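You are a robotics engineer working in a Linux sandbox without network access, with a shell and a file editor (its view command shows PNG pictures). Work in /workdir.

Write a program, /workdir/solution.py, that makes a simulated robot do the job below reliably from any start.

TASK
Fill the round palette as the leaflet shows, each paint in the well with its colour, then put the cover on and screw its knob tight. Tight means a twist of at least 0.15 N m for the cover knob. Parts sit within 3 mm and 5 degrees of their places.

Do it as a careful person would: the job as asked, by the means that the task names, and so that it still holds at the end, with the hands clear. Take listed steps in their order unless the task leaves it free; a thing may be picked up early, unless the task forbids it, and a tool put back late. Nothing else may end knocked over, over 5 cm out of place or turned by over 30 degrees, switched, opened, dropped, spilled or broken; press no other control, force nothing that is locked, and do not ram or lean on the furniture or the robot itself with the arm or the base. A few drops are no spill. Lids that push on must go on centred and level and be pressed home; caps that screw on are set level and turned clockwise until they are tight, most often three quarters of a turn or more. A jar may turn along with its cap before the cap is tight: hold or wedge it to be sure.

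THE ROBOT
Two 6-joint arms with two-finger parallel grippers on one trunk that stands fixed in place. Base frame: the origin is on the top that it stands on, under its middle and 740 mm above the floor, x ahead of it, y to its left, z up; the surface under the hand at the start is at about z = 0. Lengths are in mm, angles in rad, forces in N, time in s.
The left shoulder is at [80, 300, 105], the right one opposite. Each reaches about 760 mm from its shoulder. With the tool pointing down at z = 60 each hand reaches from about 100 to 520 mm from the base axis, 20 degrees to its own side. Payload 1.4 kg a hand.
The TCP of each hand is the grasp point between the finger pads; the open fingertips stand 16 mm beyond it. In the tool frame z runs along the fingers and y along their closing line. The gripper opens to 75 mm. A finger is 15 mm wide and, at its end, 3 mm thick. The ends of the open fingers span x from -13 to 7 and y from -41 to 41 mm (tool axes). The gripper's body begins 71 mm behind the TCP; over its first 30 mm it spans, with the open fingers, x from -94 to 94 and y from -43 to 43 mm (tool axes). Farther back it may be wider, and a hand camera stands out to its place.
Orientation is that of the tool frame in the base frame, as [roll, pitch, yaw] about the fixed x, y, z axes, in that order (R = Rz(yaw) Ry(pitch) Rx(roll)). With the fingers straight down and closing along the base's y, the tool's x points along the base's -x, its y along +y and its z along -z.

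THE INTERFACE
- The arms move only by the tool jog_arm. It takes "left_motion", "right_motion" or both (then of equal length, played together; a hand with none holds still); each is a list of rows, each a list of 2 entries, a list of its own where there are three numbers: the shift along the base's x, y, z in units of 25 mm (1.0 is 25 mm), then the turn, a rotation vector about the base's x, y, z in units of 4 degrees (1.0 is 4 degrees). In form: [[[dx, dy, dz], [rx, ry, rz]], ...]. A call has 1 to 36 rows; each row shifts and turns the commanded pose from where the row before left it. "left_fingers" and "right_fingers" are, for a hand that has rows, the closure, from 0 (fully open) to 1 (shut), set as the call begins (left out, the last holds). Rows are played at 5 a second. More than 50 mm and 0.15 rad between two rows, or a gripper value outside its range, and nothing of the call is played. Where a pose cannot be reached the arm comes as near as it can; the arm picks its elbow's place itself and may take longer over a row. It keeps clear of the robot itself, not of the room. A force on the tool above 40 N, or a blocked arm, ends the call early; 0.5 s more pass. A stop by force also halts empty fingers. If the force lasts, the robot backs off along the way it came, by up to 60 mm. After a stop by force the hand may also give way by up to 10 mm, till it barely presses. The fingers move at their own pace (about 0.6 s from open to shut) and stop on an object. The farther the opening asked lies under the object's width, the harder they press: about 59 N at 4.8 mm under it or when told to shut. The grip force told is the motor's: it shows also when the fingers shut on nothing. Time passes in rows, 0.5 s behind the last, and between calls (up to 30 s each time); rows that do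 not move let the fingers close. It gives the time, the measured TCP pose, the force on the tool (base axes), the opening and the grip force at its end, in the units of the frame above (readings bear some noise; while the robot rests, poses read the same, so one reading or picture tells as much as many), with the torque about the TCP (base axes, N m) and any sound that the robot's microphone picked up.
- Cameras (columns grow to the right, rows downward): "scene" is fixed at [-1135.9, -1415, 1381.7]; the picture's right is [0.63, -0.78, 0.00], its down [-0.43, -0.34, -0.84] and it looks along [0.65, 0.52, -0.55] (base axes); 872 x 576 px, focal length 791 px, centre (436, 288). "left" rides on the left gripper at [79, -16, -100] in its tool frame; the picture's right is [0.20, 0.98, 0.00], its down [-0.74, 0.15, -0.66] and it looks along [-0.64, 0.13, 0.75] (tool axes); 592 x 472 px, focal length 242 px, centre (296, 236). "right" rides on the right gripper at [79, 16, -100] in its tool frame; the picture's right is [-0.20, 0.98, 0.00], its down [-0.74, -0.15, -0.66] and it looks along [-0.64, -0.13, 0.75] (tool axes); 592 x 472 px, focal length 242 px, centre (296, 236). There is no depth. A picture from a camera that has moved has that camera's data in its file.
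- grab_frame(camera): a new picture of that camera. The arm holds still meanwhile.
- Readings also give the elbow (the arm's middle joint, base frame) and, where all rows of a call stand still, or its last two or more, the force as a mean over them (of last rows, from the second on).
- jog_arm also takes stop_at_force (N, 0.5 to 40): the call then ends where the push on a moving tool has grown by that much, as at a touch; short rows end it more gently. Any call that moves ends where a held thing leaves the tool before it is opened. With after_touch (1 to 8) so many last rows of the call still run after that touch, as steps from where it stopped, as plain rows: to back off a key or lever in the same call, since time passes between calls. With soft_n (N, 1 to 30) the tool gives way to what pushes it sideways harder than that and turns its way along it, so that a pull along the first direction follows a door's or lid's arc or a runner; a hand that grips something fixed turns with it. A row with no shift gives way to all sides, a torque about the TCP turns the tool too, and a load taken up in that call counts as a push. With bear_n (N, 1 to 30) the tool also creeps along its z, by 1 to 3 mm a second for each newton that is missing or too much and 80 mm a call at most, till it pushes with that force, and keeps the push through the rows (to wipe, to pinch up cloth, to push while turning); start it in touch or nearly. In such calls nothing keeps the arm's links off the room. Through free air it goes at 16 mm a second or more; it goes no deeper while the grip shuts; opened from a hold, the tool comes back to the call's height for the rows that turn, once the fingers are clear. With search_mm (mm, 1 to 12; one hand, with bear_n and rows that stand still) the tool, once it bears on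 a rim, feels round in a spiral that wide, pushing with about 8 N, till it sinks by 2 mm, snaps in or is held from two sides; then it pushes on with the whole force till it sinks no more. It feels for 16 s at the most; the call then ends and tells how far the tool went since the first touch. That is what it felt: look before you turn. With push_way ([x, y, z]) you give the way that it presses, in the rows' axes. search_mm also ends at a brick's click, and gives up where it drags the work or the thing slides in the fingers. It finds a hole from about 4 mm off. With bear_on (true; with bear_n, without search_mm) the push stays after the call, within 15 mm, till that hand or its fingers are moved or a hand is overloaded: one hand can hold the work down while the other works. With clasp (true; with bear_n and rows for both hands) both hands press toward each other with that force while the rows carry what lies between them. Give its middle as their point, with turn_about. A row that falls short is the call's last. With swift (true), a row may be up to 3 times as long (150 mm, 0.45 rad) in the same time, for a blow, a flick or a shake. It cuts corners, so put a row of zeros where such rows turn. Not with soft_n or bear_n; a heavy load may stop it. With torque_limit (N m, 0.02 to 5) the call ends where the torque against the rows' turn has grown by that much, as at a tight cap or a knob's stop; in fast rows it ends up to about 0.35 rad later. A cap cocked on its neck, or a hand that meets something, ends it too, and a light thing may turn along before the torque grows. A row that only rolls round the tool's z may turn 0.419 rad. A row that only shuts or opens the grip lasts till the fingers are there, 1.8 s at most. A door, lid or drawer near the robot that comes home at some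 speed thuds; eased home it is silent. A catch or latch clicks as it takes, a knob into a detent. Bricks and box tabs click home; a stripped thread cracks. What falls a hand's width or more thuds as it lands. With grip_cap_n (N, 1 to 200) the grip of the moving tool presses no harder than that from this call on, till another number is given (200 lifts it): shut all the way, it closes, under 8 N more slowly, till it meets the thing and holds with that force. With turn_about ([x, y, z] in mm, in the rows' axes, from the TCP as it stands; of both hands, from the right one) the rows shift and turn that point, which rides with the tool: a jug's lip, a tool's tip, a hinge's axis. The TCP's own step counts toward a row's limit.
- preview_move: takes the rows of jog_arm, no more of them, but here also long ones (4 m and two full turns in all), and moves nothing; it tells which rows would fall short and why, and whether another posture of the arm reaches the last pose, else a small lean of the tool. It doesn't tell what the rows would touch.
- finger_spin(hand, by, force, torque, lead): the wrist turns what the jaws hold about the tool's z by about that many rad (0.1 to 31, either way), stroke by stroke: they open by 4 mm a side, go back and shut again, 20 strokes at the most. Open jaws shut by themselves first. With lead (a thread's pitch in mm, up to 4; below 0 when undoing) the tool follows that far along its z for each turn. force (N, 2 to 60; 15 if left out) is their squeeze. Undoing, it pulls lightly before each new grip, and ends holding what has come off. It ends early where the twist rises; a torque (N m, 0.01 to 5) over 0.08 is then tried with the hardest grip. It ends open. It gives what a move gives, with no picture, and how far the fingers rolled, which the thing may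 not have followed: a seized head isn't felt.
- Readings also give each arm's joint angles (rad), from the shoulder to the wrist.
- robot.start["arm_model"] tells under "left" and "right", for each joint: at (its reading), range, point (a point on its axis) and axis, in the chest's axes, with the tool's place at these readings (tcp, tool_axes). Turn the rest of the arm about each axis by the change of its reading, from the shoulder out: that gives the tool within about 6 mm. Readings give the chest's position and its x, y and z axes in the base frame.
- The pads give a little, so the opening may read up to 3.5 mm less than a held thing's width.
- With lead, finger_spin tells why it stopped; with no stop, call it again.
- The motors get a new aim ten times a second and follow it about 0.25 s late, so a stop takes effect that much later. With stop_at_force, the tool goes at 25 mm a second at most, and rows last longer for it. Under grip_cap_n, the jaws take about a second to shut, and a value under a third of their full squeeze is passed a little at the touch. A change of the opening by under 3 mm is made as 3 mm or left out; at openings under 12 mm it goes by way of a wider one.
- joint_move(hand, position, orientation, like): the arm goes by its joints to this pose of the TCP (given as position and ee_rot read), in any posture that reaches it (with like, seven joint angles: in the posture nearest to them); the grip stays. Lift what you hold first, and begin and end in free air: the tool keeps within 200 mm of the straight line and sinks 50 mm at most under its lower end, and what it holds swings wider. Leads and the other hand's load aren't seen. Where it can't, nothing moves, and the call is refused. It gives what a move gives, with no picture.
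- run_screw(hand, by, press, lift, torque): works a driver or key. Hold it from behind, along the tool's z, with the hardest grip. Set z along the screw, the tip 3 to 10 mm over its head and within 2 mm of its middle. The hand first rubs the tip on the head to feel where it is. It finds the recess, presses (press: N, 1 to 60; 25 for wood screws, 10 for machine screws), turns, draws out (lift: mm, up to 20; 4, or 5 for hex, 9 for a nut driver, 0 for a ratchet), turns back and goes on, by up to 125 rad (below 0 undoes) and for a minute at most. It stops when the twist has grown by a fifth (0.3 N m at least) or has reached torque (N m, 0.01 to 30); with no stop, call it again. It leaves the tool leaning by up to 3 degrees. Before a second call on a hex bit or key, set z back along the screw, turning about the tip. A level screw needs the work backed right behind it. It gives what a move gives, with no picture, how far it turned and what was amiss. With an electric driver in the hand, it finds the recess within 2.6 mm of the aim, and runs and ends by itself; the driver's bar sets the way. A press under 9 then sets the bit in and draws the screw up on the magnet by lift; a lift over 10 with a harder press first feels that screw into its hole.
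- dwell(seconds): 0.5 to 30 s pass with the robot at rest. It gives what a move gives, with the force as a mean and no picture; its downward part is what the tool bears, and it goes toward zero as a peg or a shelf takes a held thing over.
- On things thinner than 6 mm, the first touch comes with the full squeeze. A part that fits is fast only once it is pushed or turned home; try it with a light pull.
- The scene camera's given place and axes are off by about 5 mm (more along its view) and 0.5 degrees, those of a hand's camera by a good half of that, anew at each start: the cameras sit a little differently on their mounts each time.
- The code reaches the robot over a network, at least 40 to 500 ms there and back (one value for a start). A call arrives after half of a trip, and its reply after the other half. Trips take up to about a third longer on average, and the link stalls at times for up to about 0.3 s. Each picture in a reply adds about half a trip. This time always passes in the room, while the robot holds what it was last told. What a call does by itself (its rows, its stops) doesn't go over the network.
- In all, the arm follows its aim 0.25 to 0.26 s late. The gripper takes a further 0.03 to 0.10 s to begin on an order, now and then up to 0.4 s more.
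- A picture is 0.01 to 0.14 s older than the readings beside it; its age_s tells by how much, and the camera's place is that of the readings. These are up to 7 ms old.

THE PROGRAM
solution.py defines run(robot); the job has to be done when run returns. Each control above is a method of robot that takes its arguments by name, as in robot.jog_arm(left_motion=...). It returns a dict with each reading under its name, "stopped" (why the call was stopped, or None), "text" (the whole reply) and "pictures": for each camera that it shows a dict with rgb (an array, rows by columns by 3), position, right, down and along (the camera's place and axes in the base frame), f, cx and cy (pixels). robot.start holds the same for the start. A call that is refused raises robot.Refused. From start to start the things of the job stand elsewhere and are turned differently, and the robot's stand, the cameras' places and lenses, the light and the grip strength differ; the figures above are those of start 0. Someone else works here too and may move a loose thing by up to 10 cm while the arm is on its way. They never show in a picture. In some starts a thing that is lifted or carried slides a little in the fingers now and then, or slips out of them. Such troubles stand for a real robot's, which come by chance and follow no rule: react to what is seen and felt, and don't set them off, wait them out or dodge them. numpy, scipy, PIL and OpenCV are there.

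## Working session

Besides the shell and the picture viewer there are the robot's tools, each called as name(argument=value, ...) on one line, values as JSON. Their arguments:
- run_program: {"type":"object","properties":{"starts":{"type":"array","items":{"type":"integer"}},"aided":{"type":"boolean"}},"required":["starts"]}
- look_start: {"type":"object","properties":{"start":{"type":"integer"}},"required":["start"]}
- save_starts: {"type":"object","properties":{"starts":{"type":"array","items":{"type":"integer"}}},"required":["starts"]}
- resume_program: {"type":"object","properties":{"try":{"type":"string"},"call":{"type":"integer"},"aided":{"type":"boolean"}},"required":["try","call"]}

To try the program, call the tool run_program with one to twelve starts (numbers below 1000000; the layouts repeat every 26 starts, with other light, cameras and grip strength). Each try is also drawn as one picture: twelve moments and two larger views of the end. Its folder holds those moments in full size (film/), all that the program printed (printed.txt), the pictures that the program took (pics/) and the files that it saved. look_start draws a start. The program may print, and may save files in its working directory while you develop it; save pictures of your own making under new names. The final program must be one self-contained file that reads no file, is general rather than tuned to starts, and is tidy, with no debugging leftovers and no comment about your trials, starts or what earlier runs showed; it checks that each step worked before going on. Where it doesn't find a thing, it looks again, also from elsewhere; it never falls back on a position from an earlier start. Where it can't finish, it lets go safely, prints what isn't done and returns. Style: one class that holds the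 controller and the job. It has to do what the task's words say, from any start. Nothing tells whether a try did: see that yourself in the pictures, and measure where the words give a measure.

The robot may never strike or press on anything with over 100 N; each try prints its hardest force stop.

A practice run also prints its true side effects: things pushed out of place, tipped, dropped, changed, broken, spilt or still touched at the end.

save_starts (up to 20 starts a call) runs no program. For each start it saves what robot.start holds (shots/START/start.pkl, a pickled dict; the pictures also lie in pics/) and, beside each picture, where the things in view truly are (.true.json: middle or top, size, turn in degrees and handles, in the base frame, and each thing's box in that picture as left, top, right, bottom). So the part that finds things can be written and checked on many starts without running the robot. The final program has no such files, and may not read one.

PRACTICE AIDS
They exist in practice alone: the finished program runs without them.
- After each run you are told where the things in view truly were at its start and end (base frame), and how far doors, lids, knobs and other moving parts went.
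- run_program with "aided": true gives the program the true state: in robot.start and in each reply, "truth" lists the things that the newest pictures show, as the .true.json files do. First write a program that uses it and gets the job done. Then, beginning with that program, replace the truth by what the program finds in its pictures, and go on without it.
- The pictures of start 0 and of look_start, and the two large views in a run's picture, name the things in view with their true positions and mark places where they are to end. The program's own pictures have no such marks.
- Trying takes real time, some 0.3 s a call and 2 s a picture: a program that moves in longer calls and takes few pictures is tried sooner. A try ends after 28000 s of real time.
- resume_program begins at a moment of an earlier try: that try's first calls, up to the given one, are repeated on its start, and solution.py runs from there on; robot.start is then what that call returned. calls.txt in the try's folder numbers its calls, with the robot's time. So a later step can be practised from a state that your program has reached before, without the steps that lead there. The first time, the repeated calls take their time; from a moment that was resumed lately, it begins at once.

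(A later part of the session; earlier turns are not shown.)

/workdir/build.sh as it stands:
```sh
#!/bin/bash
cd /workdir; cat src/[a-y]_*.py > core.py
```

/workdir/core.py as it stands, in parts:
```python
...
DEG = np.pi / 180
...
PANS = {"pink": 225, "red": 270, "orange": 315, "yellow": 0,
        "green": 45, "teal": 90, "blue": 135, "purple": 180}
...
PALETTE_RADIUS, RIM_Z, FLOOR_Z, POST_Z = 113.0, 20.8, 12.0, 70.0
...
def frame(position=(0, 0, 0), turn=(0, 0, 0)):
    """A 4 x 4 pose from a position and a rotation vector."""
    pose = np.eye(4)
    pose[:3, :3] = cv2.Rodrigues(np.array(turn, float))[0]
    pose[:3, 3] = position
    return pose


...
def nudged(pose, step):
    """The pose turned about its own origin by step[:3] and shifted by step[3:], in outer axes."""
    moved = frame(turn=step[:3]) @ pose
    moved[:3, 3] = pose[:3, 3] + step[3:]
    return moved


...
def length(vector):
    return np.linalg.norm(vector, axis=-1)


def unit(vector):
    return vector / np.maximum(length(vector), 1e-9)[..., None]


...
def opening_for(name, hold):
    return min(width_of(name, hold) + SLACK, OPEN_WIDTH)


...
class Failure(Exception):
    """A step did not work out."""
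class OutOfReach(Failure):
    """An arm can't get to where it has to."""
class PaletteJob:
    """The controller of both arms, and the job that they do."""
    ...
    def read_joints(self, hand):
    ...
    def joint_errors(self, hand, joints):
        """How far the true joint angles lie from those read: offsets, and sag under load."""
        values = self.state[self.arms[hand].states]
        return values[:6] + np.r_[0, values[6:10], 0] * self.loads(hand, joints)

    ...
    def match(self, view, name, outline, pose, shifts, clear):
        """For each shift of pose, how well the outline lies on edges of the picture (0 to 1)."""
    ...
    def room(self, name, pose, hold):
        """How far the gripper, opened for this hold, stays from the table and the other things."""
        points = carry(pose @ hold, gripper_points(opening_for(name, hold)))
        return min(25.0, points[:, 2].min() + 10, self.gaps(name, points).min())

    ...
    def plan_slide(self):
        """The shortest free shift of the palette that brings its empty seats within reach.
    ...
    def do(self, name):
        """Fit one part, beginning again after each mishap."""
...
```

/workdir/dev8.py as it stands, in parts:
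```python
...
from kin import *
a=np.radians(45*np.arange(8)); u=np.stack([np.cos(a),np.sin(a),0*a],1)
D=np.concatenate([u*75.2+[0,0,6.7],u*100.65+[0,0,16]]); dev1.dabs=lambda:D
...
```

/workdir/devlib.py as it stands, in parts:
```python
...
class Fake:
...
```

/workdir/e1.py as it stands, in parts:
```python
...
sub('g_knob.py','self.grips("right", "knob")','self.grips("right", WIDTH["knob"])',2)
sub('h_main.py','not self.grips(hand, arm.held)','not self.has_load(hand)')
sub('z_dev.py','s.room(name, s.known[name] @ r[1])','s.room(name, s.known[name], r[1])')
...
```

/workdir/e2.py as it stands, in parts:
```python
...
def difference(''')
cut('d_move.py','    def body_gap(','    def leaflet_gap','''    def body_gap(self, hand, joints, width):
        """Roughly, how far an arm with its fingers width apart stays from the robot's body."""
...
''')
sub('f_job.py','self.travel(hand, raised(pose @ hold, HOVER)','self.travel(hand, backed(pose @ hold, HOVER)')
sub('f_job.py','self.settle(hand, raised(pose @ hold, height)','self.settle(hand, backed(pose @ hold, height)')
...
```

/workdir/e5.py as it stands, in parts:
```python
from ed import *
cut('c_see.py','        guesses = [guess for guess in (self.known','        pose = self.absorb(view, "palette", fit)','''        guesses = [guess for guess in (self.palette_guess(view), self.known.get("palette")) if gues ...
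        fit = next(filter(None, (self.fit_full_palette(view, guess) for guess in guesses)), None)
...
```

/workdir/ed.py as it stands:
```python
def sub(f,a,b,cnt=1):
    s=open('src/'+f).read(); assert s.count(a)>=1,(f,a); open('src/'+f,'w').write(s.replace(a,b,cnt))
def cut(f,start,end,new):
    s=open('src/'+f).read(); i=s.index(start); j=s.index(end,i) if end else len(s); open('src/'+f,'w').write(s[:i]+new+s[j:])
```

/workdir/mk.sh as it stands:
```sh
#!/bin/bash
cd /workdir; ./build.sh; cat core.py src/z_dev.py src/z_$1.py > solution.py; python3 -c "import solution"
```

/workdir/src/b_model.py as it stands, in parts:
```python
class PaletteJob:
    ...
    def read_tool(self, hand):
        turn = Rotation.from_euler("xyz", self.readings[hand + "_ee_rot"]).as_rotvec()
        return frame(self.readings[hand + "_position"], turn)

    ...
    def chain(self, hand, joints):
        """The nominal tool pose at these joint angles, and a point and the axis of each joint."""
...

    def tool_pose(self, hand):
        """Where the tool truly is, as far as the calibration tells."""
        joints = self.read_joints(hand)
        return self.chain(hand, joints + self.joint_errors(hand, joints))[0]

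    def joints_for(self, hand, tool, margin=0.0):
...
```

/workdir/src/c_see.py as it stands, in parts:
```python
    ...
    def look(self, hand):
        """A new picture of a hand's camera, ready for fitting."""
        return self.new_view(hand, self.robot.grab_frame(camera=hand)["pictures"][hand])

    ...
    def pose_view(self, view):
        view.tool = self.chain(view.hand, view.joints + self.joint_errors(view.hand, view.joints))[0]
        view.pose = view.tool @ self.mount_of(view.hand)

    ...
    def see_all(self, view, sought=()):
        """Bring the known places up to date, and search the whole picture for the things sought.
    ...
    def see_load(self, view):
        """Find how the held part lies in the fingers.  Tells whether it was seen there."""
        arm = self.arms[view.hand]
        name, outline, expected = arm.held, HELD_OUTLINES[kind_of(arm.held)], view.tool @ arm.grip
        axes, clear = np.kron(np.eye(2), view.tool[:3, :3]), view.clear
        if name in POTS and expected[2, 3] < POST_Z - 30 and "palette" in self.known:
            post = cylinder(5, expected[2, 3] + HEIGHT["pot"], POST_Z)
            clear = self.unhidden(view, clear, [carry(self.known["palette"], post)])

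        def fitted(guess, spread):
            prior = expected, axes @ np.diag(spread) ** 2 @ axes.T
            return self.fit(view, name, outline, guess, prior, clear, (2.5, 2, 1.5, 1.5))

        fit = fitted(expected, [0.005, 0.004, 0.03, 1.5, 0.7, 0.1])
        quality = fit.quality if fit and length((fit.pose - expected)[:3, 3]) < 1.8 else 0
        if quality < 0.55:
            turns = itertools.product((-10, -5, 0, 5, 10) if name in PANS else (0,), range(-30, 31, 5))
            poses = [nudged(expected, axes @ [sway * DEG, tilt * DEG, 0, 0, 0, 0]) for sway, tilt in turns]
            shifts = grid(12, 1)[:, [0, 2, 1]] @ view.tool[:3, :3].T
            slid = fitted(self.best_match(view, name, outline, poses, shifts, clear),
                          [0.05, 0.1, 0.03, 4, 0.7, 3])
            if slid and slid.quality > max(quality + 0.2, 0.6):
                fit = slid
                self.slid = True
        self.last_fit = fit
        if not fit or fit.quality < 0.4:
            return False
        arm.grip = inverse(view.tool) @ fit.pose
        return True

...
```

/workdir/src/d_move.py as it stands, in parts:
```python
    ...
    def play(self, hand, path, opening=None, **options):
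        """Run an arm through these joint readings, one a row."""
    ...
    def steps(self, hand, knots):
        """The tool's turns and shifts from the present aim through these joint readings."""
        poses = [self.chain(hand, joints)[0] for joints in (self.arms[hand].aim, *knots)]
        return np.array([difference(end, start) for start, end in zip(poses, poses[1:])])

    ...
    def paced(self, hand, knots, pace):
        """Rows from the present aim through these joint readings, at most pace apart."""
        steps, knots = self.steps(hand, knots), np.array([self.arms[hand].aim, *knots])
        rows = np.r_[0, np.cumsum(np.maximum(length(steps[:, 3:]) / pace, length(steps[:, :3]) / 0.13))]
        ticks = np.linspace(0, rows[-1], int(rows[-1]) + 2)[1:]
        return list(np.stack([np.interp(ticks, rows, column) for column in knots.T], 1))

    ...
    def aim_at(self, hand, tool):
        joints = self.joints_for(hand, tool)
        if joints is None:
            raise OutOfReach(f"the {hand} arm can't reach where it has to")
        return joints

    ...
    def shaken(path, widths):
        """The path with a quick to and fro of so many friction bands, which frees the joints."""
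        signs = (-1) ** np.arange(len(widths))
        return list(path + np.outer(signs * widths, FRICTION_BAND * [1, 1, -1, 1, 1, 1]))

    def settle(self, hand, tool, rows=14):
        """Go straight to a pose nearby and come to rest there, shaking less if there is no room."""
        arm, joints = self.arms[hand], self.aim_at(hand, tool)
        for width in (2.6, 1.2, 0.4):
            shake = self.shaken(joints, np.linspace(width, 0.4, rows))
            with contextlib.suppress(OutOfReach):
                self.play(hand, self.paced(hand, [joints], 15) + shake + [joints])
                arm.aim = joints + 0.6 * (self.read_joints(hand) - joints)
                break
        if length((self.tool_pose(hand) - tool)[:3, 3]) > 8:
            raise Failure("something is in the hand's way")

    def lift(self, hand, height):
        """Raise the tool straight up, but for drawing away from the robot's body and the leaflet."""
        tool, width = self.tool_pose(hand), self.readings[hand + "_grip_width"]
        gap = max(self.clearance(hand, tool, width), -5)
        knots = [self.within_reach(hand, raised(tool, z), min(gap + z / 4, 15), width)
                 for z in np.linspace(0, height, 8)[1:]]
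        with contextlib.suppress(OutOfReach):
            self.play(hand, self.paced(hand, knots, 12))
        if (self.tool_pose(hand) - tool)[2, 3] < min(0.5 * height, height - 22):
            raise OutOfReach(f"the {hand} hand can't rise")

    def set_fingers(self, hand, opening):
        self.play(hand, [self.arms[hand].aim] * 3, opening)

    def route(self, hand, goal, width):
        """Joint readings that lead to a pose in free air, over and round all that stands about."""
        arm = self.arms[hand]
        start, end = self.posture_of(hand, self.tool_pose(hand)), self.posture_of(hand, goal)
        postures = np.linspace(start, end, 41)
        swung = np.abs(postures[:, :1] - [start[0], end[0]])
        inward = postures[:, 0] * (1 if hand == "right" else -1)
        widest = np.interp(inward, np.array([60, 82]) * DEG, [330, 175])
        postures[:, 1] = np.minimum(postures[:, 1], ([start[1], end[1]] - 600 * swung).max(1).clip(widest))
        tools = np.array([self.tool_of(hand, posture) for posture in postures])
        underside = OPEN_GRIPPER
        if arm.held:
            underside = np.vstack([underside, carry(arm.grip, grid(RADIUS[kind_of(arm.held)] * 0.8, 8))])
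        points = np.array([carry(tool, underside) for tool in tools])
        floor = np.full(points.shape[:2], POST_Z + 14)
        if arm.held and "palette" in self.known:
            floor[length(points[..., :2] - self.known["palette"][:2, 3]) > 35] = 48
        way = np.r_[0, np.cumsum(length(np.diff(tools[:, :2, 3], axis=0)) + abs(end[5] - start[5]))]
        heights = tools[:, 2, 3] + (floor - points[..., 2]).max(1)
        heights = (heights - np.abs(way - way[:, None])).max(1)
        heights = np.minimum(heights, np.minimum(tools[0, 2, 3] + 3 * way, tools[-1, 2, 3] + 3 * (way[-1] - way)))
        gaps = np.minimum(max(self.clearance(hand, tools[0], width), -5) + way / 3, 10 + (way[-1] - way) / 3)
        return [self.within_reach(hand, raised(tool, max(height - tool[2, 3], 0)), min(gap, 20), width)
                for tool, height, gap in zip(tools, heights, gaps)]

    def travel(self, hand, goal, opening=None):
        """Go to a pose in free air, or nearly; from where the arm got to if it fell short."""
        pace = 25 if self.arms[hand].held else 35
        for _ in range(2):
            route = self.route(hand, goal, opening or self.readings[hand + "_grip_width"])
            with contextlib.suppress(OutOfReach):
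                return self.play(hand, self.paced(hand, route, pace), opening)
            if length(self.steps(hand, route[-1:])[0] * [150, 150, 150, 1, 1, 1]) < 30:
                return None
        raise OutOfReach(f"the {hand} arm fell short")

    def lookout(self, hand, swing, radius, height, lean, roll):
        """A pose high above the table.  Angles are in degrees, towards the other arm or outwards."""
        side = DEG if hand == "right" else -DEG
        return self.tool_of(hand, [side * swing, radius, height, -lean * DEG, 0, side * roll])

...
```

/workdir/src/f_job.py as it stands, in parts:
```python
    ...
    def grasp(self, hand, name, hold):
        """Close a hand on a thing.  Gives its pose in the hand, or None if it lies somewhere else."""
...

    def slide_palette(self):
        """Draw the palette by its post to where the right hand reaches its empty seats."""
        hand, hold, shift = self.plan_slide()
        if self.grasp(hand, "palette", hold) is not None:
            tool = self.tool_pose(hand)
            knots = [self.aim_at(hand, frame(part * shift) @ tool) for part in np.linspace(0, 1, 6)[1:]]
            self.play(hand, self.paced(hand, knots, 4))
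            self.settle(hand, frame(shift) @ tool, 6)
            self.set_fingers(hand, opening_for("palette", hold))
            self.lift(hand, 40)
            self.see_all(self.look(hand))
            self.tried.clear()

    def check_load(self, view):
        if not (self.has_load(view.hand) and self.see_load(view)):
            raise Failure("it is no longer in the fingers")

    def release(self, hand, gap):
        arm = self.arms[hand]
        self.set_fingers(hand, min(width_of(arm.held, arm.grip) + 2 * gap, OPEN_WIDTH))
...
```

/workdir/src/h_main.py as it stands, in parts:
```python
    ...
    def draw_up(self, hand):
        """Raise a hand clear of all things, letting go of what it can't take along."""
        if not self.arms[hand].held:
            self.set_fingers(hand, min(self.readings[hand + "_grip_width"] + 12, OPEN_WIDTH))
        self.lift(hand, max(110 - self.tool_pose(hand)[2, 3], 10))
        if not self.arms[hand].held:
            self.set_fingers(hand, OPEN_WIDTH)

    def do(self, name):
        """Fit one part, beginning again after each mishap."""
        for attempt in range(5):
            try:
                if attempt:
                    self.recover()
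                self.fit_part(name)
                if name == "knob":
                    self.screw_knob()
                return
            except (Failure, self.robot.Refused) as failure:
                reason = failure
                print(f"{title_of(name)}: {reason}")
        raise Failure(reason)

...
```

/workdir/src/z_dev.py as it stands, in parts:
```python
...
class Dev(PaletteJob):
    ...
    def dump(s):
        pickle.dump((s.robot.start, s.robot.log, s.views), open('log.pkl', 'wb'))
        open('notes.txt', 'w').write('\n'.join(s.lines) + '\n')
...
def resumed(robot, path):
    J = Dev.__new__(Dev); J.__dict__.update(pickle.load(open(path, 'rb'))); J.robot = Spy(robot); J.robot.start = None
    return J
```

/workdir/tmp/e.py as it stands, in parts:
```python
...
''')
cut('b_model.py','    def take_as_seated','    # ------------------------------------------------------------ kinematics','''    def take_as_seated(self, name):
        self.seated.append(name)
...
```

View /workdir/tmp/a.png

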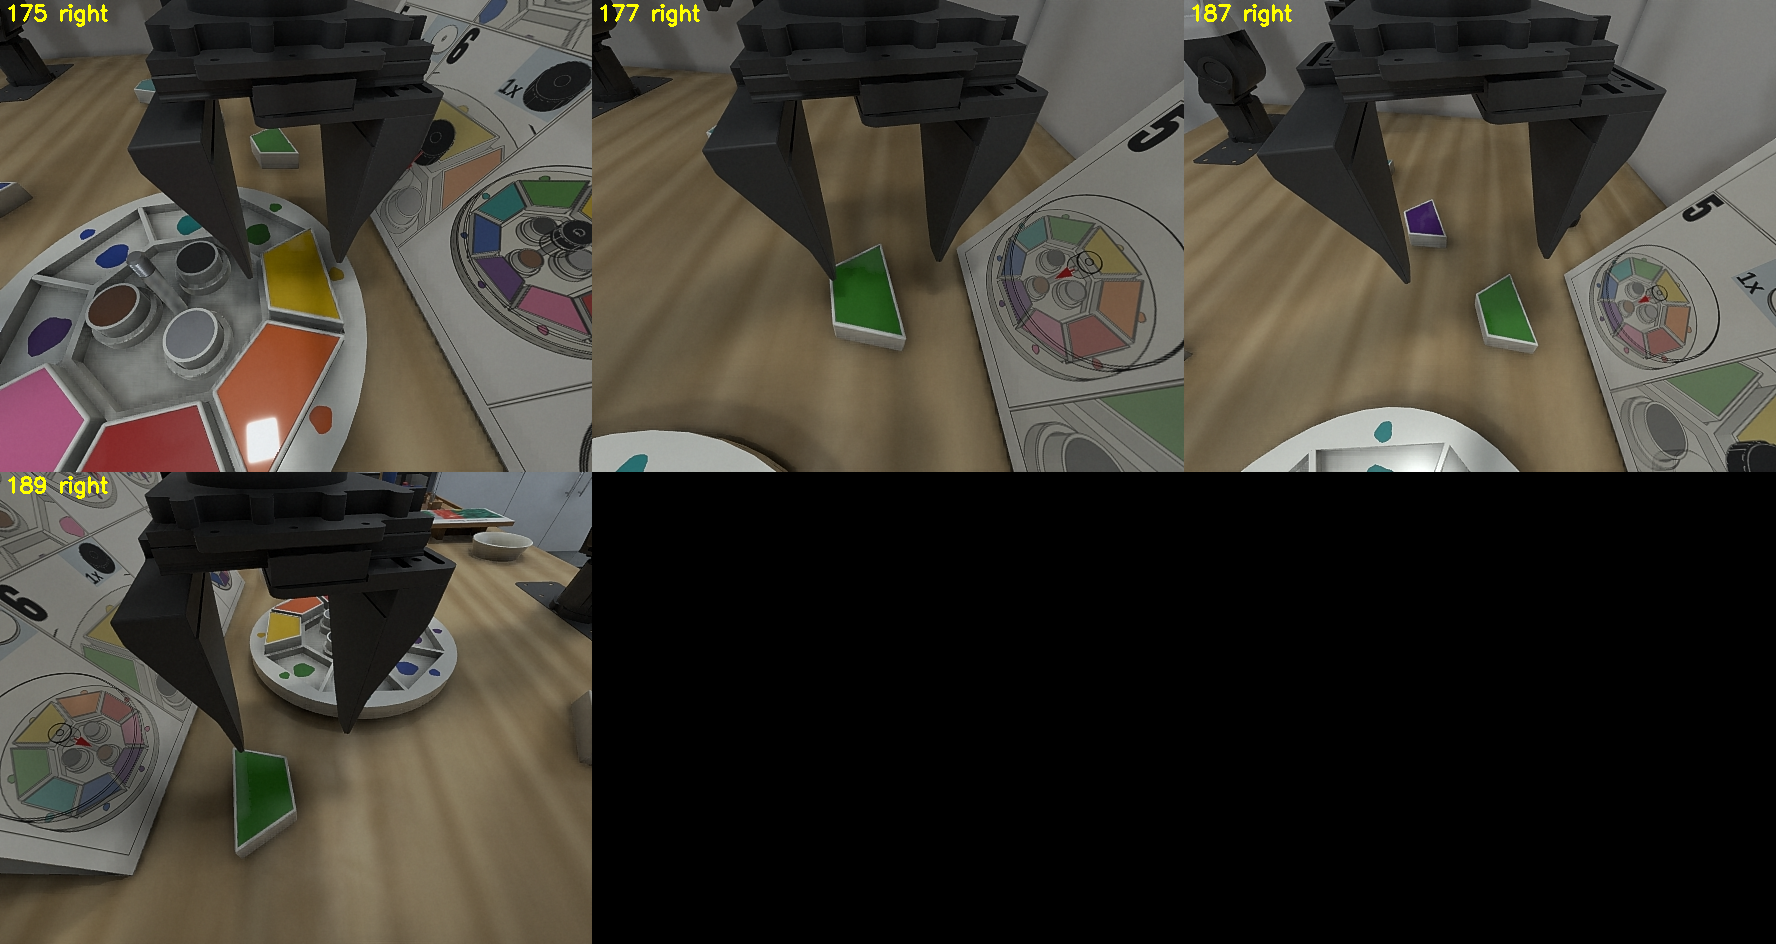

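```bash
cd /workdir && cat > dev55.py <<'E'
from devlib import *
import glob,sys,re
allr=[]
for d in sorted(sum([glob.glob(f'runs/{a}*') for a in sys.argv[1:]],[])):
    st,log,views=pickle.load(open(d+'/log.pkl','rb')); J=PaletteJob(Fake(st)); L={n:(name,kw,r) for n,name,kw,r in log}
    for l in open(d+'/notes.txt'):
        m=re.match(r'\[(\d+) t=\d+\] settle rot \[(.*)\] pos \[(.*)\]',l)
        if not m: continue
        n=int(m[1]); name,kw,r=L[n]
        if name!='jog_arm': continue
        h='left' if 'left_motion' in kw else 'right'; e=np.array(m[3].split(),float); rot=np.array(m[2].split(),float)
        v=[v for v in views if v['n']<=n][-1]; J.state=v['state']; J.readings=r; q=J.read_joints(h); err=J.joint_errors(h,q)
        q4=r[h+'_joint angles'][4]; allr.append((q4,q4+err[3],length(e)))
        if length(e)>4.5 or q4>1.37: print(d[5:],n,h[0],'err %.1f rot %.1f'%(length(e),length(rot)),'q4 %.2f true %.2f'%(q4,q4+err[3]),'errs',err[1:4].round(3),'M',r[h+'_moment'])
E
python3 dev55.py 017 018 019 023 | cut -c1-170
```

```text
017_start37 118 l err 2.2 rot 0.4 q4 1.42 true 1.40 errs [ 0.01  0.   -0.02] M [0.03, -0.01, 0.01]
017_start37 166 r err 6.3 rot 0.7 q4 1.14 true 1.11 errs [-0.01  0.01 -0.02] M [0.01, -0.01, 0.01]
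017_start37 187 r err 2.7 rot 0.5 q4 1.45 true 1.43 errs [-0.    0.01 -0.02] M [-0.06, 0.04, -0.05]
017_start37 191 r err 4.6 rot 0.3 q4 1.34 true 1.32 errs [-0.01  0.01 -0.02] M [0.0, 0.04, 0.01]
017_start37 319 r err 1.7 rot 0.1 q4 1.38 true 1.36 errs [-0.01  0.01 -0.02] M [0.01, 0.04, -0.03]
017_start40 201 r err 7.4 rot 1.2 q4 1.42 true 1.43 errs [0.01 0.01 0.01] M [-0.04, 0.07, -0.01]
017_start40 407 l err 2.0 rot 0.3 q4 1.42 true 1.38 errs [-0.    0.01 -0.04] M [-0.01, -0.04, 0.01]
017_start40 510 l err 2.8 rot 0.5 q4 1.40 true 1.35 errs [-0.    0.01 -0.04] M [0.03, 0.03, -0.01]
017_start41 154 l err 1.4 rot 0.3 q4 1.42 true 1.42 errs [0.   0.01 0.01] M [0.01, -0.03, -0.01]
017_start41 156 l err 4.9 rot 0.5 q4 1.32 true 1.33 errs [-0.    0.01  0.  ] M [0.02, 0.0, 0.02]
017_start41 337 r err 3.6 rot 0.6 q4 1.44 true 1.44 errs [0.   0.01 0.01] M [-0.03, 0.03, 0.03]
017_start41 358 l err 3.4 rot 0.4 q4 1.39 true 1.39 errs [-0.    0.02  0.  ] M [-0.02, -0.02, 0.05]
017_start41 364 l err 7.4 rot 0.9 q4 1.32 true 1.32 errs [-0.    0.02  0.  ] M [0.03, -0.02, 0.01]
017_start49 235 r err 4.4 rot 1.1 q4 1.40 true 1.44 errs [ 0.01 -0.01  0.05] M [-0.04, 0.0, 0.03]
018_start28 148 l err 1.0 rot 0.3 q4 1.43 true 1.40 errs [ 0.01 -0.01 -0.02] M [0.0, 0.0, 0.0]
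018_start28 206 r err 1.9 rot 0.6 q4 1.39 true 1.37 errs [ 0.01 -0.   -0.02] M [-0.01, -0.02, 0.0]
018_start28 356 l err 1.7 rot 0.5 q4 1.38 true 1.36 errs [ 0.01  0.   -0.02] M [-0.01, 0.02, 0.0]
018_start29 124 r err 3.3 rot 0.4 q4 1.37 true 1.35 errs [ 0.01 -0.   -0.02] M [0.02, -0.01, 0.05]
018_start29 223 l err 2.2 rot 0.3 q4 1.40 true 1.38 errs [ 0.02 -0.01 -0.02] M [-0.01, 0.03, -0.01]
018_start29 469 l err 1.1 rot 0.2 q4 1.41 true 1.39 errs [ 0.01 -0.01 -0.02] M [0.01, 0.0, -0.01]
018_start33 138 l err 4.9 rot 0.6 q4 1.25 true 1.30 errs [ 0.01 -0.    0.05] M [0.01, 0.06, -0.01]
018_start33 195 r err 2.8 rot 0.3 q4 1.39 true 1.39 errs [ 0.    0.01 -0.  ] M [-0.03, 0.0, 0.04]
018_start33 363 l err 6.7 rot 0.7 q4 1.25 true 1.31 errs [0.   0.   0.06] M [0.01, 0.08, -0.04]
018_start35 363 l err 0.7 rot 0.1 q4 1.43 true 1.44 errs [ 0.01 -0.    0.  ] M [0.0, 0.01, -0.01]
018_start36 324 l err 1.1 rot 0.4 q4 1.46 true 1.42 errs [-0.    0.01 -0.04] M [0.01, 0.05, -0.02]
018_start36 326 l err 1.0 rot 0.2 q4 1.37 true 1.33 errs [-0.01  0.01 -0.04] M [-0.03, -0.02, -0.02]
018_start43 116 r err 0.6 rot 0.3 q4 1.40 true 1.42 errs [0.01 0.   0.03] M [-0.01, -0.01, 0.01]
018_start43 287 l err 0.7 rot 0.3 q4 1.38 true 1.35 errs [-0.01  0.03 -0.03] M [-0.01, -0.02, 0.02]
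019_start31 344 r err 1.8 rot 0.3 q4 1.37 true 1.39 errs [0.01 0.01 0.01] M [0.02, -0.02, 0.0]
019_start31 413 r err 16.5 rot 1.3 q4 1.36 true 1.36 errs [0.01 0.01 0.01] M [-0.02, -0.05, 0.0]
019_start31 502 l err 14.2 rot 0.8 q4 0.70 true 0.75 errs [0.01 0.01 0.05] M [0.06, -0.02, 0.01]
019_start31 584 l err 5.4 rot 0.7 q4 1.23 true 1.26 errs [0.02 0.   0.03] M [0.02, 0.04, 0.0]
019_start31 586 l err 4.8 rot 1.3 q4 1.18 true 1.22 errs [0.01 0.   0.04] M [-0.15, -0.23, -0.01]
019_start31 588 l err 4.6 rot 1.0 q4 1.18 true 1.22 errs [0.01 0.01 0.04] M [-0.3, -0.26, 0.03]
019_start31 590 l err 5.0 rot 1.0 q4 1.18 true 1.22 errs [0.01 0.   0.04] M [-0.44, -0.61, 0.1]
019_start31 992 r err 5.3 rot 0.8 q4 1.18 true 1.19 errs [-0.    0.01  0.01] M [0.02, 0.02, -0.02]
019_start31 1000 r err 12.5 rot 3.0 q4 1.15 true 1.16 errs [0.01 0.01 0.01] M [-0.05, 0.25, 0.06]
019_start34 403 l err 23.6 rot 2.3 q4 1.41 true 1.36 errs [-0.01 -0.   -0.06] M [-0.06, 0.06, 0.07]
019_start39 152 l err 5.6 rot 0.7 q4 0.95 true 0.93 errs [-0.    0.01 -0.01] M [0.03, 0.04, 0.01]
019_start39 197 r err 3.1 rot 0.9 q4 1.41 true 1.43 errs [-0.    0.01  0.02] M [-0.02, 0.01, 0.0]
019_start39 405 r err 5.7 rot 0.2 q4 1.48 true 1.50 errs [-0.    0.01  0.02] M [0.04, 0.01, -0.03]
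019_start40 197 r err 2.6 rot 0.4 q4 1.40 true 1.41 errs [0.01 0.01 0.01] M [-0.02, 0.0, 0.01]
019_start40 201 r err 6.9 rot 0.7 q4 1.28 true 1.29 errs [0.01 0.   0.01] M [0.0, 0.01, -0.02]
019_start40 210 r err 5.0 rot 0.9 q4 0.66 true 0.67 errs [0.   0.   0.01] M [0.03, 0.03, -0.05]
019_start40 215 r err 7.1 rot 1.1 q4 1.10 true 1.11 errs [0.   0.   0.01] M [0.0, 0.01, 0.03]
019_start40 358 l err 0.9 rot 0.2 q4 1.45 true 1.42 errs [ 0.   -0.   -0.04] M [-0.01, -0.03, 0.01]
019_start40 360 l err 1.2 rot 0.1 q4 1.37 true 1.34 errs [ 0.   -0.   -0.04] M [0.01, 0.02, 0.0]
019_start40 362 l err 3.3 rot 0.4 q4 1.37 true 1.33 errs [ 0.   -0.   -0.04] M [0.04, 0.04, -0.01]
019_start40 364 l err 0.5 rot 0.2 q4 1.37 true 1.33 errs [ 0.   -0.   -0.04] M [0.0, -0.01, 0.06]
019_start49 71 r err 5.1 rot 0.1 q4 0.95 true 1.00 errs [ 0.01 -0.01  0.05] M [0.0, -0.02, -0.03]
019_start49 229 r err 0.4 rot 0.3 q4 1.42 true 1.46 errs [0.01 0.   0.05] M [-0.02, 0.02, 0.0]
019_start49 374 l err 4.9 rot 0.5 q4 0.69 true 0.70 errs [-0.   -0.01  0.  ] M [0.0, 0.01, -0.07]
019_start49 442 l err 8.1 rot 0.5 q4 1.07 true 1.10 errs [ 0.01 -0.01  0.03] M [0.01, 0.04, -0.05]
023_start31 127 r err 12.9 rot 3.1 q4 1.15 true 1.16 errs [0.01 0.01 0.01] M [-0.1, -0.08, 0.01]
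023_start31 135 r err 9.1 rot 2.1 q4 1.17 true 1.18 errs [0.01 0.01 0.01] M [0.01, 0.04, 0.03]
023_start31 149 r err 13.0 rot 2.9 q4 1.15 true 1.16 errs [0.01 0.01 0.01] M [-0.23, -0.37, 0.0]
023_start31 157 r err 8.2 rot 2.2 q4 1.20 true 1.21 errs [0.   0.01 0.01] M [-0.02, -0.06, -0.02]
023_start31 173 r err 12.8 rot 2.8 q4 1.16 true 1.17 errs [0.   0.01 0.01] M [0.02, -0.51, -0.01]
023_start34 260 r err 2.0 rot 0.3 q4 1.38 true 1.39 errs [0.   0.01 0.01] M [0.01, 0.02, 0.04]
023_start34 470 r err 3.5 rot 0.7 q4 1.40 true 1.41 errs [0.01 0.01 0.01] M [-0.08, -0.04, 0.02]
023_start38 178 r err 16.8 rot 3.6 q4 1.40 true 1.45 errs [0.   0.02 0.05] M [0.12, -0.21, 0.0]
023_start38 190 r err 28.1 rot 0.3 q4 1.17 true 1.22 errs [0.   0.02 0.05] M [-0.02, -0.05, 0.0]
023_start38 214 r err 11.4 rot 0.9 q4 1.04 true 1.10 errs [-0.    0.02  0.05] M [-0.03, 0.02, 0.05]
023_start42 340 r err 3.7 rot 0.5 q4 1.44 true 1.46 errs [-0.    0.01  0.02] M [0.04, 0.04, -0.01]
023_start42 363 l err 3.0 rot 0.2 q4 1.40 true 1.45 errs [0.01 0.   0.05] M [-0.04, 0.05, -0.01]
023_start44 87 r err 7.7 rot 1.0 q4 0.98 true 1.02 errs [0.   0.01 0.04] M [0.01, -0.01, -0.01]
023_start44 387 l err 5.2 rot 0.8 q4 1.39 true 1.47 errs [0.05 0.01 0.07] M [-0.03, -0.01, 0.02]
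023_start44 400 l err 4.9 rot 0.7 q4 0.91 true 0.98 errs [ 0.01 -0.01  0.07] M [0.0, -0.01, -0.01]
023_start45 122 l err 2.3 rot 0.3 q4 1.42 true 1.37 errs [-0.01  0.03 -0.05] M [0.01, 0.02, -0.02]
023_start45 177 r err 3.6 rot 0.4 q4 1.48 true 1.50 errs [-0.    0.01  0.02] M [-0.05, 0.01, -0.04]
023_start45 179 r err 2.4 rot 0.5 q4 1.37 true 1.39 errs [-0.    0.01  0.02] M [0.04, -0.05, -0.01]
023_start45 181 r err 7.2 rot 0.6 q4 1.37 true 1.39 errs [-0.    0.01  0.02] M [0.0, 0.0, 0.0]
023_start46 125 r err 1.9 rot 0.5 q4 1.40 true 1.33 errs [ 0.   -0.01 -0.07] M [0.03, 0.03, 0.01]
023_start46 202 r err 5.2 rot 0.5 q4 1.24 true 1.18 errs [ 0.   -0.   -0.06] M [0.02, 0.0, 0.02]
023_start46 370 r err 2.8 rot 0.3 q4 1.39 true 1.32 errs [ 0.   -0.   -0.07] M [0.03, 0.0, 0.0]
023_start46 389 l err 1.6 rot 0.6 q4 1.45 true 1.45 errs [0.01 0.01 0.  ] M [-0.01, -0.05, 0.01]
023_start47 347 r err 89.7 rot 21.8 q4 0.88 true 0.96 errs [-0.01  0.02  0.08] M [-0.39, -0.28, 0.21]
023_start48 140 l err 6.6 rot 1.0 q4 1.39 true 1.45 errs [0.02 0.   0.06] M [0.01, -0.02, -0.04]
023_start48 195 r err 1.4 rot 0.3 q4 1.42 true 1.44 errs [ 0.01 -0.    0.02] M [0.02, 0.08, 0.03]
023_start49 201 r err 1.4 rot 0.1 q4 1.41 true 1.46 errs [0.01 0.01 0.05] M [-0.08, 0.02, -0.07]
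023_start49 358 l err 5.1 rot 0.5 q4 0.12 true 0.13 errs [-0.01 -0.01  0.01] M [0.05, 0.02, 0.0]
023_start50 175 r err 0.7 rot 0.2 q4 1.45 true 1.42 errs [ 0.01 -0.01 -0.03] M [-0.05, 0.0, -0.01]
023_start50 192 r err 3.6 rot 0.9 q4 1.45 true 1.42 errs [ 0.   -0.   -0.03] M [0.03, -0.09, -0.03]
023_start50 329 l err 2.0 rot 0.4 q4 1.47 true 1.41 errs [ 0.01 -0.01 -0.06] M [-0.01, 0.02, -0.01]
023_start50 331 l err 2.0 rot 0.3 q4 1.41 true 1.34 errs [ 0.   -0.01 -0.07] M [0.01, 0.02, 0.01]
023_start50 333 l err 2.6 rot 0.1 q4 1.39 true 1.32 errs [ 0.   -0.01 -0.07] M [-0.04, 0.01, -0.02]
023_start50 335 l err 2.6 rot 0.2 q4 1.40 true 1.33 errs [ 0.   -0.01 -0.07] M [0.0, 0.04, 0.02]
023_start51 110 r err 0.8 rot 0.4 q4 1.43 true 1.37 errs [ 0.   -0.   -0.06] M [0.02, -0.06, -0.05]
023_start51 181 r err 2.8 rot 0.3 q4 1.44 true 1.38 errs [-0.    0.   -0.06] M [0.02, 0.0, 0.02]
023_start51 312 r err 3.1 rot 0.2 q4 1.40 true 1.34 errs [-0.   -0.   -0.05] M [0.0, 0.0, -0.01]
```

```bash
cd /workdir && cat > e6.py <<'E'
from ed import *
cut('d_move.py','    def settle(self','    def lift(self','''    def shake_to(self, hand, joints, rows):
        """Go straight to these joint readings and shake the joints free, less so if there is no room."""
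        for width in (2.6, 1.2, 0.4):
            shake = self.shaken(joints, np.linspace(width, 0.4, rows))
            with contextlib.suppress(OutOfReach):
                return self.play(hand, self.paced(hand, [joints], 15) + shake + [joints])
        return None

    def distance(self, hand, joints):
        """How far the TCP is from where these joint readings would put it."""
        return length((self.chain(hand, joints)[0] - self.read_tool(hand))[:3, 3])

    def settle(self, hand, tool, rows=14):
        """Come to rest at a pose nearby.  What the arm lacks then is put down to its aim, if that helps."""
        arm, joints = self.arms[hand], self.aim_at(hand, tool)
        self.shake_to(hand, joints, rows)
        if 6 < self.distance(hand, joints) < 45:
            lag = self.read_joints(hand) - arm.aim
            arm.aim = arm.aim + lag
            self.shake_to(hand, joints, rows)
            if self.distance(hand, joints) > 8:
                arm.aim = arm.aim - lag
        if self.distance(hand, joints) > 8:
            raise Failure("something is in the hand's way")
        arm.aim = arm.aim + 0.6 * (self.read_joints(hand) - arm.aim)

''')
sub('d_move.py','''        floor = np.full(points.shape[:2], POST_Z + 14)
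        if arm.held and "palette" in self.known:
            floor[length(points[..., :2] - self.known["palette"][:2, 3]) > 35] = 48
''','''        floor = np.full(points.shape[:2], POST_Z + (32 if arm.held == "cover" else 20))
        if arm.held and "palette" in self.known:
            floor[length(points[..., :2] - self.known["palette"][:2, 3]) > 45] = 54
''')
cut('d_move.py','    def travel(self','    def lookout','''    def travel(self, hand, goal, opening=None):
        """Go to a pose in free air, or nearly; from where the arm got to if it fell short."""
        pace = 25 if self.arms[hand].held else 35
        for _ in range(2):
            route = self.route(hand, goal, opening or self.readings[hand + "_grip_width"])
            with contextlib.suppress(OutOfReach):
                self.play(hand, self.paced(hand, route, pace), opening)
            if length(self.steps(hand, route[-1:])[0] * [150, 150, 150, 1, 1, 1]) < 30:
                if self.distance(hand, route[-1]) > 30:
                    self.settle(hand, self.true_pose(hand, route[-1]), 6)
                return
        raise OutOfReach(f"the {hand} arm fell short")

''')
sub('b_model.py','''    def tool_pose(self, hand):
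        """Where the tool truly is, as far as the calibration tells."""
        joints = self.read_joints(hand)
        return self.chain(hand, joints + self.joint_errors(hand, joints))[0]
''','''    def true_pose(self, hand, joints):
        """Where the tool truly is at these joint readings, as far as the calibration tells."""
        return self.chain(hand, joints + self.joint_errors(hand, joints))[0]

    def tool_pose(self, hand):
        return self.true_pose(hand, self.read_joints(hand))
''')
sub('c_see.py','self.chain(view.hand, view.joints + self.joint_errors(view.hand, view.joints))[0]','self.true_pose(view.hand, view.joints)')
sub('d_move.py','''        return length((self.chain(hand, joints)[0] - self.read_tool(hand))[:3, 3])''','''        return length((self.true_pose(hand, joints) - self.tool_pose(hand))[:3, 3])''')
cut('f_job.py','    def slide_palette','    def check_load','''    def slide_palette(self):
        """Draw the palette by its post to where the right hand reaches its empty seats."""
        hand, hold, shift = self.plan_slide()
        if self.grasp(hand, "palette", hold) is None:
            return
        arm, start, way = self.arms[hand], self.tool_pose(hand), unit(shift)
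        for _ in range(int(length(shift) / 8) + 10):
            done = (self.tool_pose(hand) - start)[:3, 3] @ way
            if done > length(shift):
                break
            lack = self.aim_at(hand, frame((done + 8) * way) @ start) - self.read_joints(hand)
            self.play(hand, self.paced(hand, [arm.aim + lack], 4))
        self.play(hand, self.paced(hand, [self.read_joints(hand)], 10))
        self.set_fingers(hand, opening_for("palette", hold))
        self.lift(hand, 40)
        self.see_all(self.look(hand))
        self.tried.clear()

''')
sub('h_main.py','max(110 - self.tool_pose(hand)[2, 3], 10)','max(110 - self.tool_pose(hand)[2, 3], 25 if self.arms[hand].held else 10)')
sub('h_main.py','range(5)','range(8)')
sub('c_see.py','''            turns = itertools.product((-10, -5, 0, 5, 10) if name in PANS else (0,), range(-30, 31, 5))
            poses = [nudged(expected, axes @ [sway * DEG, tilt * DEG, 0, 0, 0, 0]) for sway, tilt in turns]
''','''            turns = itertools.product((-10, -5, 0, 5, 10) if name in PANS else (0,), range(-40, 41, 5))
            poses = [view.tool @ frame((0, 0, 8), np.array([sway, tilt, 0]) * DEG) @ frame((0, 0, -8)) @ arm.grip
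                     for sway, tilt in turns]
''')
E
PYTHONPATH=. python3 e6.py; ./mk.sh full; python3 - <<'E'
from devlib import *
import glob
# lag after travels, for the threshold
st,log,views=pickle.load(open('runs/023_start47/log.pkl','rb'))
print([ (n,r['text'][:300]) for n,name,kw,r in pickle.load(open('runs/023_start31/log.pkl','rb'))[1] if name=='preview_move'][:1])
E
```

```text
[(21, 'every row is in reach')]
```

run_program(starts=[31,47], aided=true)

```text
start 31: the program ran to its end; ended at 1073 s after 622 calls; force stops 0; side effects: none; picture: runs/024_start31/film.png
truly, at the start (base frame, mm): round palette middle [260.0, -113.0, 35.0], turned -87.0 degrees; blue paint pan middle [90.0, -15.0, 10.0], turned -18.0 degrees; red paint pan middle [164.0, 63.0, 10.0], turned -9.0 degrees; green paint pan middle [375.0, 77.0, 10.0], turned 25.0 degrees; yellow paint pan middle [233.0, 65.0, 10.0], turned 0.0 degrees; purple paint pan middle [232.0, 170.0, 10.0], turned -2.0 degrees; orange paint pan middle [340.0, 173.0, 10.0], turned -13.0 degrees; teal paint pan middle [173.0, 159.0, 10.0], turned 3.0 degrees; pink paint pan middle [188.0, 271.0, 10.0], turned -33.0 degrees; grey paint pot middle [61.0, -174.0, 10.0], turned -73.0 degrees; black paint pot middle [163.0, -313.0, 10.0], turned -99.0 degrees; brown paint pot middle [123.0, -372.0, 10.0], turned -114.0 degrees; palette cover middle [360.0, -401.0, 18.0], turned -72.0 degrees; cover knob middle [406.0, 295.0, 9.0], turned -72.0 degrees; palette leaflet middle [526.0, 9.0, 133.0], turned -89.0 degrees
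truly, at the end (base frame, mm): round palette middle [260.0, -113.0, 35.0], turned -87.0 degrees; red paint pan middle [264.0, -187.0, 22.0], turned -87.0 degrees; green paint pan middle [309.0, -59.0, 22.0], turned 48.0 degrees; yellow paint pan middle [334.0, -110.0, 22.0], turned 3.0 degrees; purple paint pan middle [186.0, -118.0, 22.0], turned -177.0 degrees; orange paint pan middle [315.0, -162.0, 22.0], turned -42.0 degrees; teal paint pan middle [256.0, -40.0, 22.0], turned 93.0 degrees; pink paint pan middle [211.0, -168.0, 22.0], turned -132.0 degrees; grey paint pot middle [275.0, -137.0, 22.0], turned 157.0 degrees; palette cover middle [260.0, -114.0, 39.0], turned -19.0 degrees; cover knob middle [260.0, -113.0, 66.0], turned 154.0 degrees; saucer middle [-43.0, -435.0, 14.0], turned -90.0 degrees; unfinished study middle [-18.0, -580.0, 33.0], turned -90.0 degrees; palette leaflet middle [526.0, 9.0, 133.0], turned -89.0 degrees
The palette is filled, its cover is on and the knob is tight.

start 47: the program ran to its end; ended at 1093 s after 503 calls; force stops 0; side effects: none; picture: runs/024_start47/film.png
truly, at the start (base frame, mm): round palette middle [364.0, -207.0, 35.0], turned -97.0 degrees; blue paint pan middle [291.0, -17.0, 10.0], turned 13.0 degrees; red paint pan middle [400.0, -18.0, 10.0], turned -9.0 degrees; green paint pan middle [481.0, -30.0, 10.0], turned -3.0 degrees; yellow paint pan middle [207.0, 46.0, 10.0], turned 42.0 degrees; purple paint pan middle [401.0, 73.0, 10.0], turned 2.0 degrees; orange paint pan middle [467.0, 82.0, 10.0], turned -13.0 degrees; teal paint pan middle [307.0, 214.0, 10.0], turned -35.0 degrees; pink paint pan middle [314.0, 96.0, 10.0], turned 1.0 degrees; grey paint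 pot middle [234.0, -377.0, 10.0], turned -78.0 degrees; brown paint pot middle [218.0, -440.0, 10.0], turned -103.0 degrees; palette cover middle [412.0, -515.0, 18.0], turned -79.0 degrees; cover knob middle [470.0, 193.0, 9.0], turned -99.0 degrees; palette leaflet middle [633.0, -116.0, 133.0], turned -93.0 degrees; saucer middle [57.0, -535.0, 14.0], turned -90.0 degrees
truly, at the end (base frame, mm): round palette middle [364.0, -207.0, 35.0], turned -97.0 degrees; blue paint pan middle [319.0, -150.0, 22.0], turned 127.0 degrees; red paint pan middle [356.0, -281.0, 22.0], turned -97.0 degrees; green paint pan middle [423.0, -162.0, 22.0], turned 38.0 degrees; yellow paint pan middle [438.0, -217.0, 22.0], turned -7.0 degrees; purple paint pan middle [290.0, -199.0, 22.0], turned 173.0 degrees; orange paint pan middle [410.0, -266.0, 22.0], turned -52.0 degrees; teal paint pan middle [374.0, -134.0, 22.0], turned 83.0 degrees; pink paint pan middle [306.0, -253.0, 22.0], turned -142.0 degrees; grey paint pot middle [376.0, -233.0, 22.0], turned -143.0 degrees; black paint pot middle [382.0, -185.0, 22.0], turned 1.0 degrees; brown paint pot middle [337.0, -204.0, 22.0], turned -65.0 degrees; palette cover middle [364.0, -208.0, 39.0], turned -26.0 degrees; cover knob middle [364.0, -207.0, 66.0], turned 156.0 degrees; saucer middle [57.0, -535.0, 14.0], turned -90.0 degrees; palette leaflet middle [633.0, -116.0, 133.0], turned -93.0 degrees
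the cover: stopped in row 7 (right hand): the held thing left the tool; the commanded pose is now the measured one
The palette is filled, its cover is on and the knob is tight.
```

```bash
cd /workdir && grep -A22 'plan cover' runs/024_start47/notes.txt | cut -c1-190 | head -34; cat src/z_exp9.py | head -12; cat > src/z_exp11.py <<'E'
def run(robot):
    J = resumed(robot, '/workdir/runs/023_start31/cp_pink.pkl'); J.CP = False
    try:
        n = J.robot.n
        J.do('pink')
        for m, name, kw, r in J.robot.log[:30]:
            if name == 'jog_arm' and 'right_motion' in kw: print(m, r['right_position'], r['right_contact_force'], r['right_moment'], r['right_grip_width'], [(t['centre'], t['yaw'], t['tilt']) for t in r['truth'] if t['name'] == 'round palette'])
    finally:
        J.dump()
E
./mk.sh exp11
```

```text
[340 t=684] plan cover right [ 0.  0. 38.] yaw -30.0 lean 0.0 at [ 385.17 -524.09    0.  ] yaw -3.6 lean 0.0 0.0s lw 60 room 25
[343 t=691] settle rot [ 0.09  0.11 -0.19] pos [ 0.41  0.69 -0.26]
[345 t=696] settle rot [ 0.43  0.62 -0.14] pos [-0.93  1.68 -1.14]
[349 t=699] load cover True rot [-0.01  0.02 -0.01] pos [ 0.07 -0.   -0.12] q 0.83 w 28.6  ([413.0, -515.0, 44.0], -79.0, 0)
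[350 t=702] !! play right stopped in row 7 (right hand): the held thing left the tool; the commanded pose is now the measured one [344.7, -421.2, 89.2] 0.0
[350 t=702] !! recover cover ([369.0, -450.0, 18.0], -70.0, 0)
[355 t=708] !! seated cover False q -1.00 [ 0.   -0.01  0.   -0.98 -1.29 -1.19] ([369.0, -450.0, 18.0], -70.0, 0)
[355 t=708] !! recovered [ 344.38 -458.42    0.  ] yaw -0.3 lean 0.0 ([369.0, -450.0, 18.0], -70.0, 0)
[355 t=708] plan cover right [ 0.  0. 38.] yaw -30.0 lean 0.0 at [ 344.38 -458.42    0.  ] yaw -0.3 lean 0.0 0.0s lw 60 room 25
[358 t=714] settle rot [0.03 0.31 0.04] pos [-0.74 -0.01 -1.31]
[360 t=718] settle rot [ 0.02  0.01 -0.06] pos [-0.96  0.85  0.22]
[362 t=722] settle rot [0.19 0.19 0.05] pos [ 0.45  0.52 -1.52]
[364 t=726] settle rot [ 0.18  0.42 -0.17] pos [-2.29  1.04 -0.11]
[368 t=730] load cover True rot [ 0.09 -0.03  0.03] pos [ 0.1  -0.07  0.05] q 0.85 w 28.6  ([368.0, -450.0, 38.0], -70.0, 1)
[370 t=734] load cover True rot [ 0.03 -0.09  0.01] pos [-0.12 -0.02  0.12] q 0.77 w 28.6  ([363.0, -210.0, 105.0], -27.0, 1)
[371 t=738] settle rot [-0.04  0.28  0.19] pos [-0.04 -0.93 -1.56]
[372 t=738] load cover True rot [ 0.03 -0.06  0.01] pos [-0.12  0.05  0.07] q 0.71 w 28.6  ([364.0, -208.0, 76.0], -26.0, 0)
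[373 t=744] shaken to 41.0 z 41.6 [2.9, 1.6, -0.5]
[374 t=751] shaken to 17.8 z 20.9 [1.1, 0.4, 0.3]
[377 t=754] seated cover True q 0.84 [-0.    0.   -0.   -0.21 -0.6   0.37] ([364.0, -208.0, 39.0], -26.0, 0)
[377 t=754] checkpoint knob
[377 t=754] plan knob left [ 0.  0. 20.] yaw -15.0 lean 0.0 at [465.84 183.15   0.  ] yaw -0.2 lean 0.0 0.5s lw 60 room 15
[381 t=763] settle rot [ 0.24 -0.47  0.15] pos [3.51 2.45 1.02]
[383 t=767] settle rot [ 0.22 -0.18 -0.08] pos [0.15 0.69 0.43]
[387 t=771] load knob True rot [ 0.01 -0.02 -0.  ] pos [0.02 0.16 0.02] q 0.91 w 30.8  ([472.0, 193.0, 34.0], -99.0, 0)
[389 t=776] load knob True rot [-0.02  0.01  0.  ] pos [-0.03 -0.01  0.02] q 0.89 w 30.8  ([249.0, -12.0, 44.0], -143.0, 0)
[390 t=779] settle rot [-0.19 -0.16  0.09] pos [ 1.39 -0.1   1.42]
[392 t=782] plan knob right [ 0.  0. 20.] yaw 105.0 lean 0.0 at [240. -20.   0.] yaw -45.0 lean 0.0 0.0s lw 60 room 15
[396 t=793] settle rot [ 0.06 -0.01 -0.32] pos [-1.11 -1.78  3.2 ]
[398 t=797] settle rot [-0.27 -0.08  0.21] pos [ 0.13 -1.24  0.94]
[400 t=801] settle rot [ 0.1   0.21 -0.16] pos [-0.05 -0.19 -1.29]
def run(robot):
    J = Dev(Spy(robot)); out = []; rng = np.random.default_rng(1)
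    for h in HANDS:
        J.state[J.arms[h].states] = 0
    J.known['palette'] = upright(340, -200)
    J.travel('left', J.lookout('left', *REST), 75)
    def ray(h, tools, tag, w):
        js = []
        for t in tools:
            j = J.joints_for(h, t, 0.02)
            if j is None:
                if js: break
```

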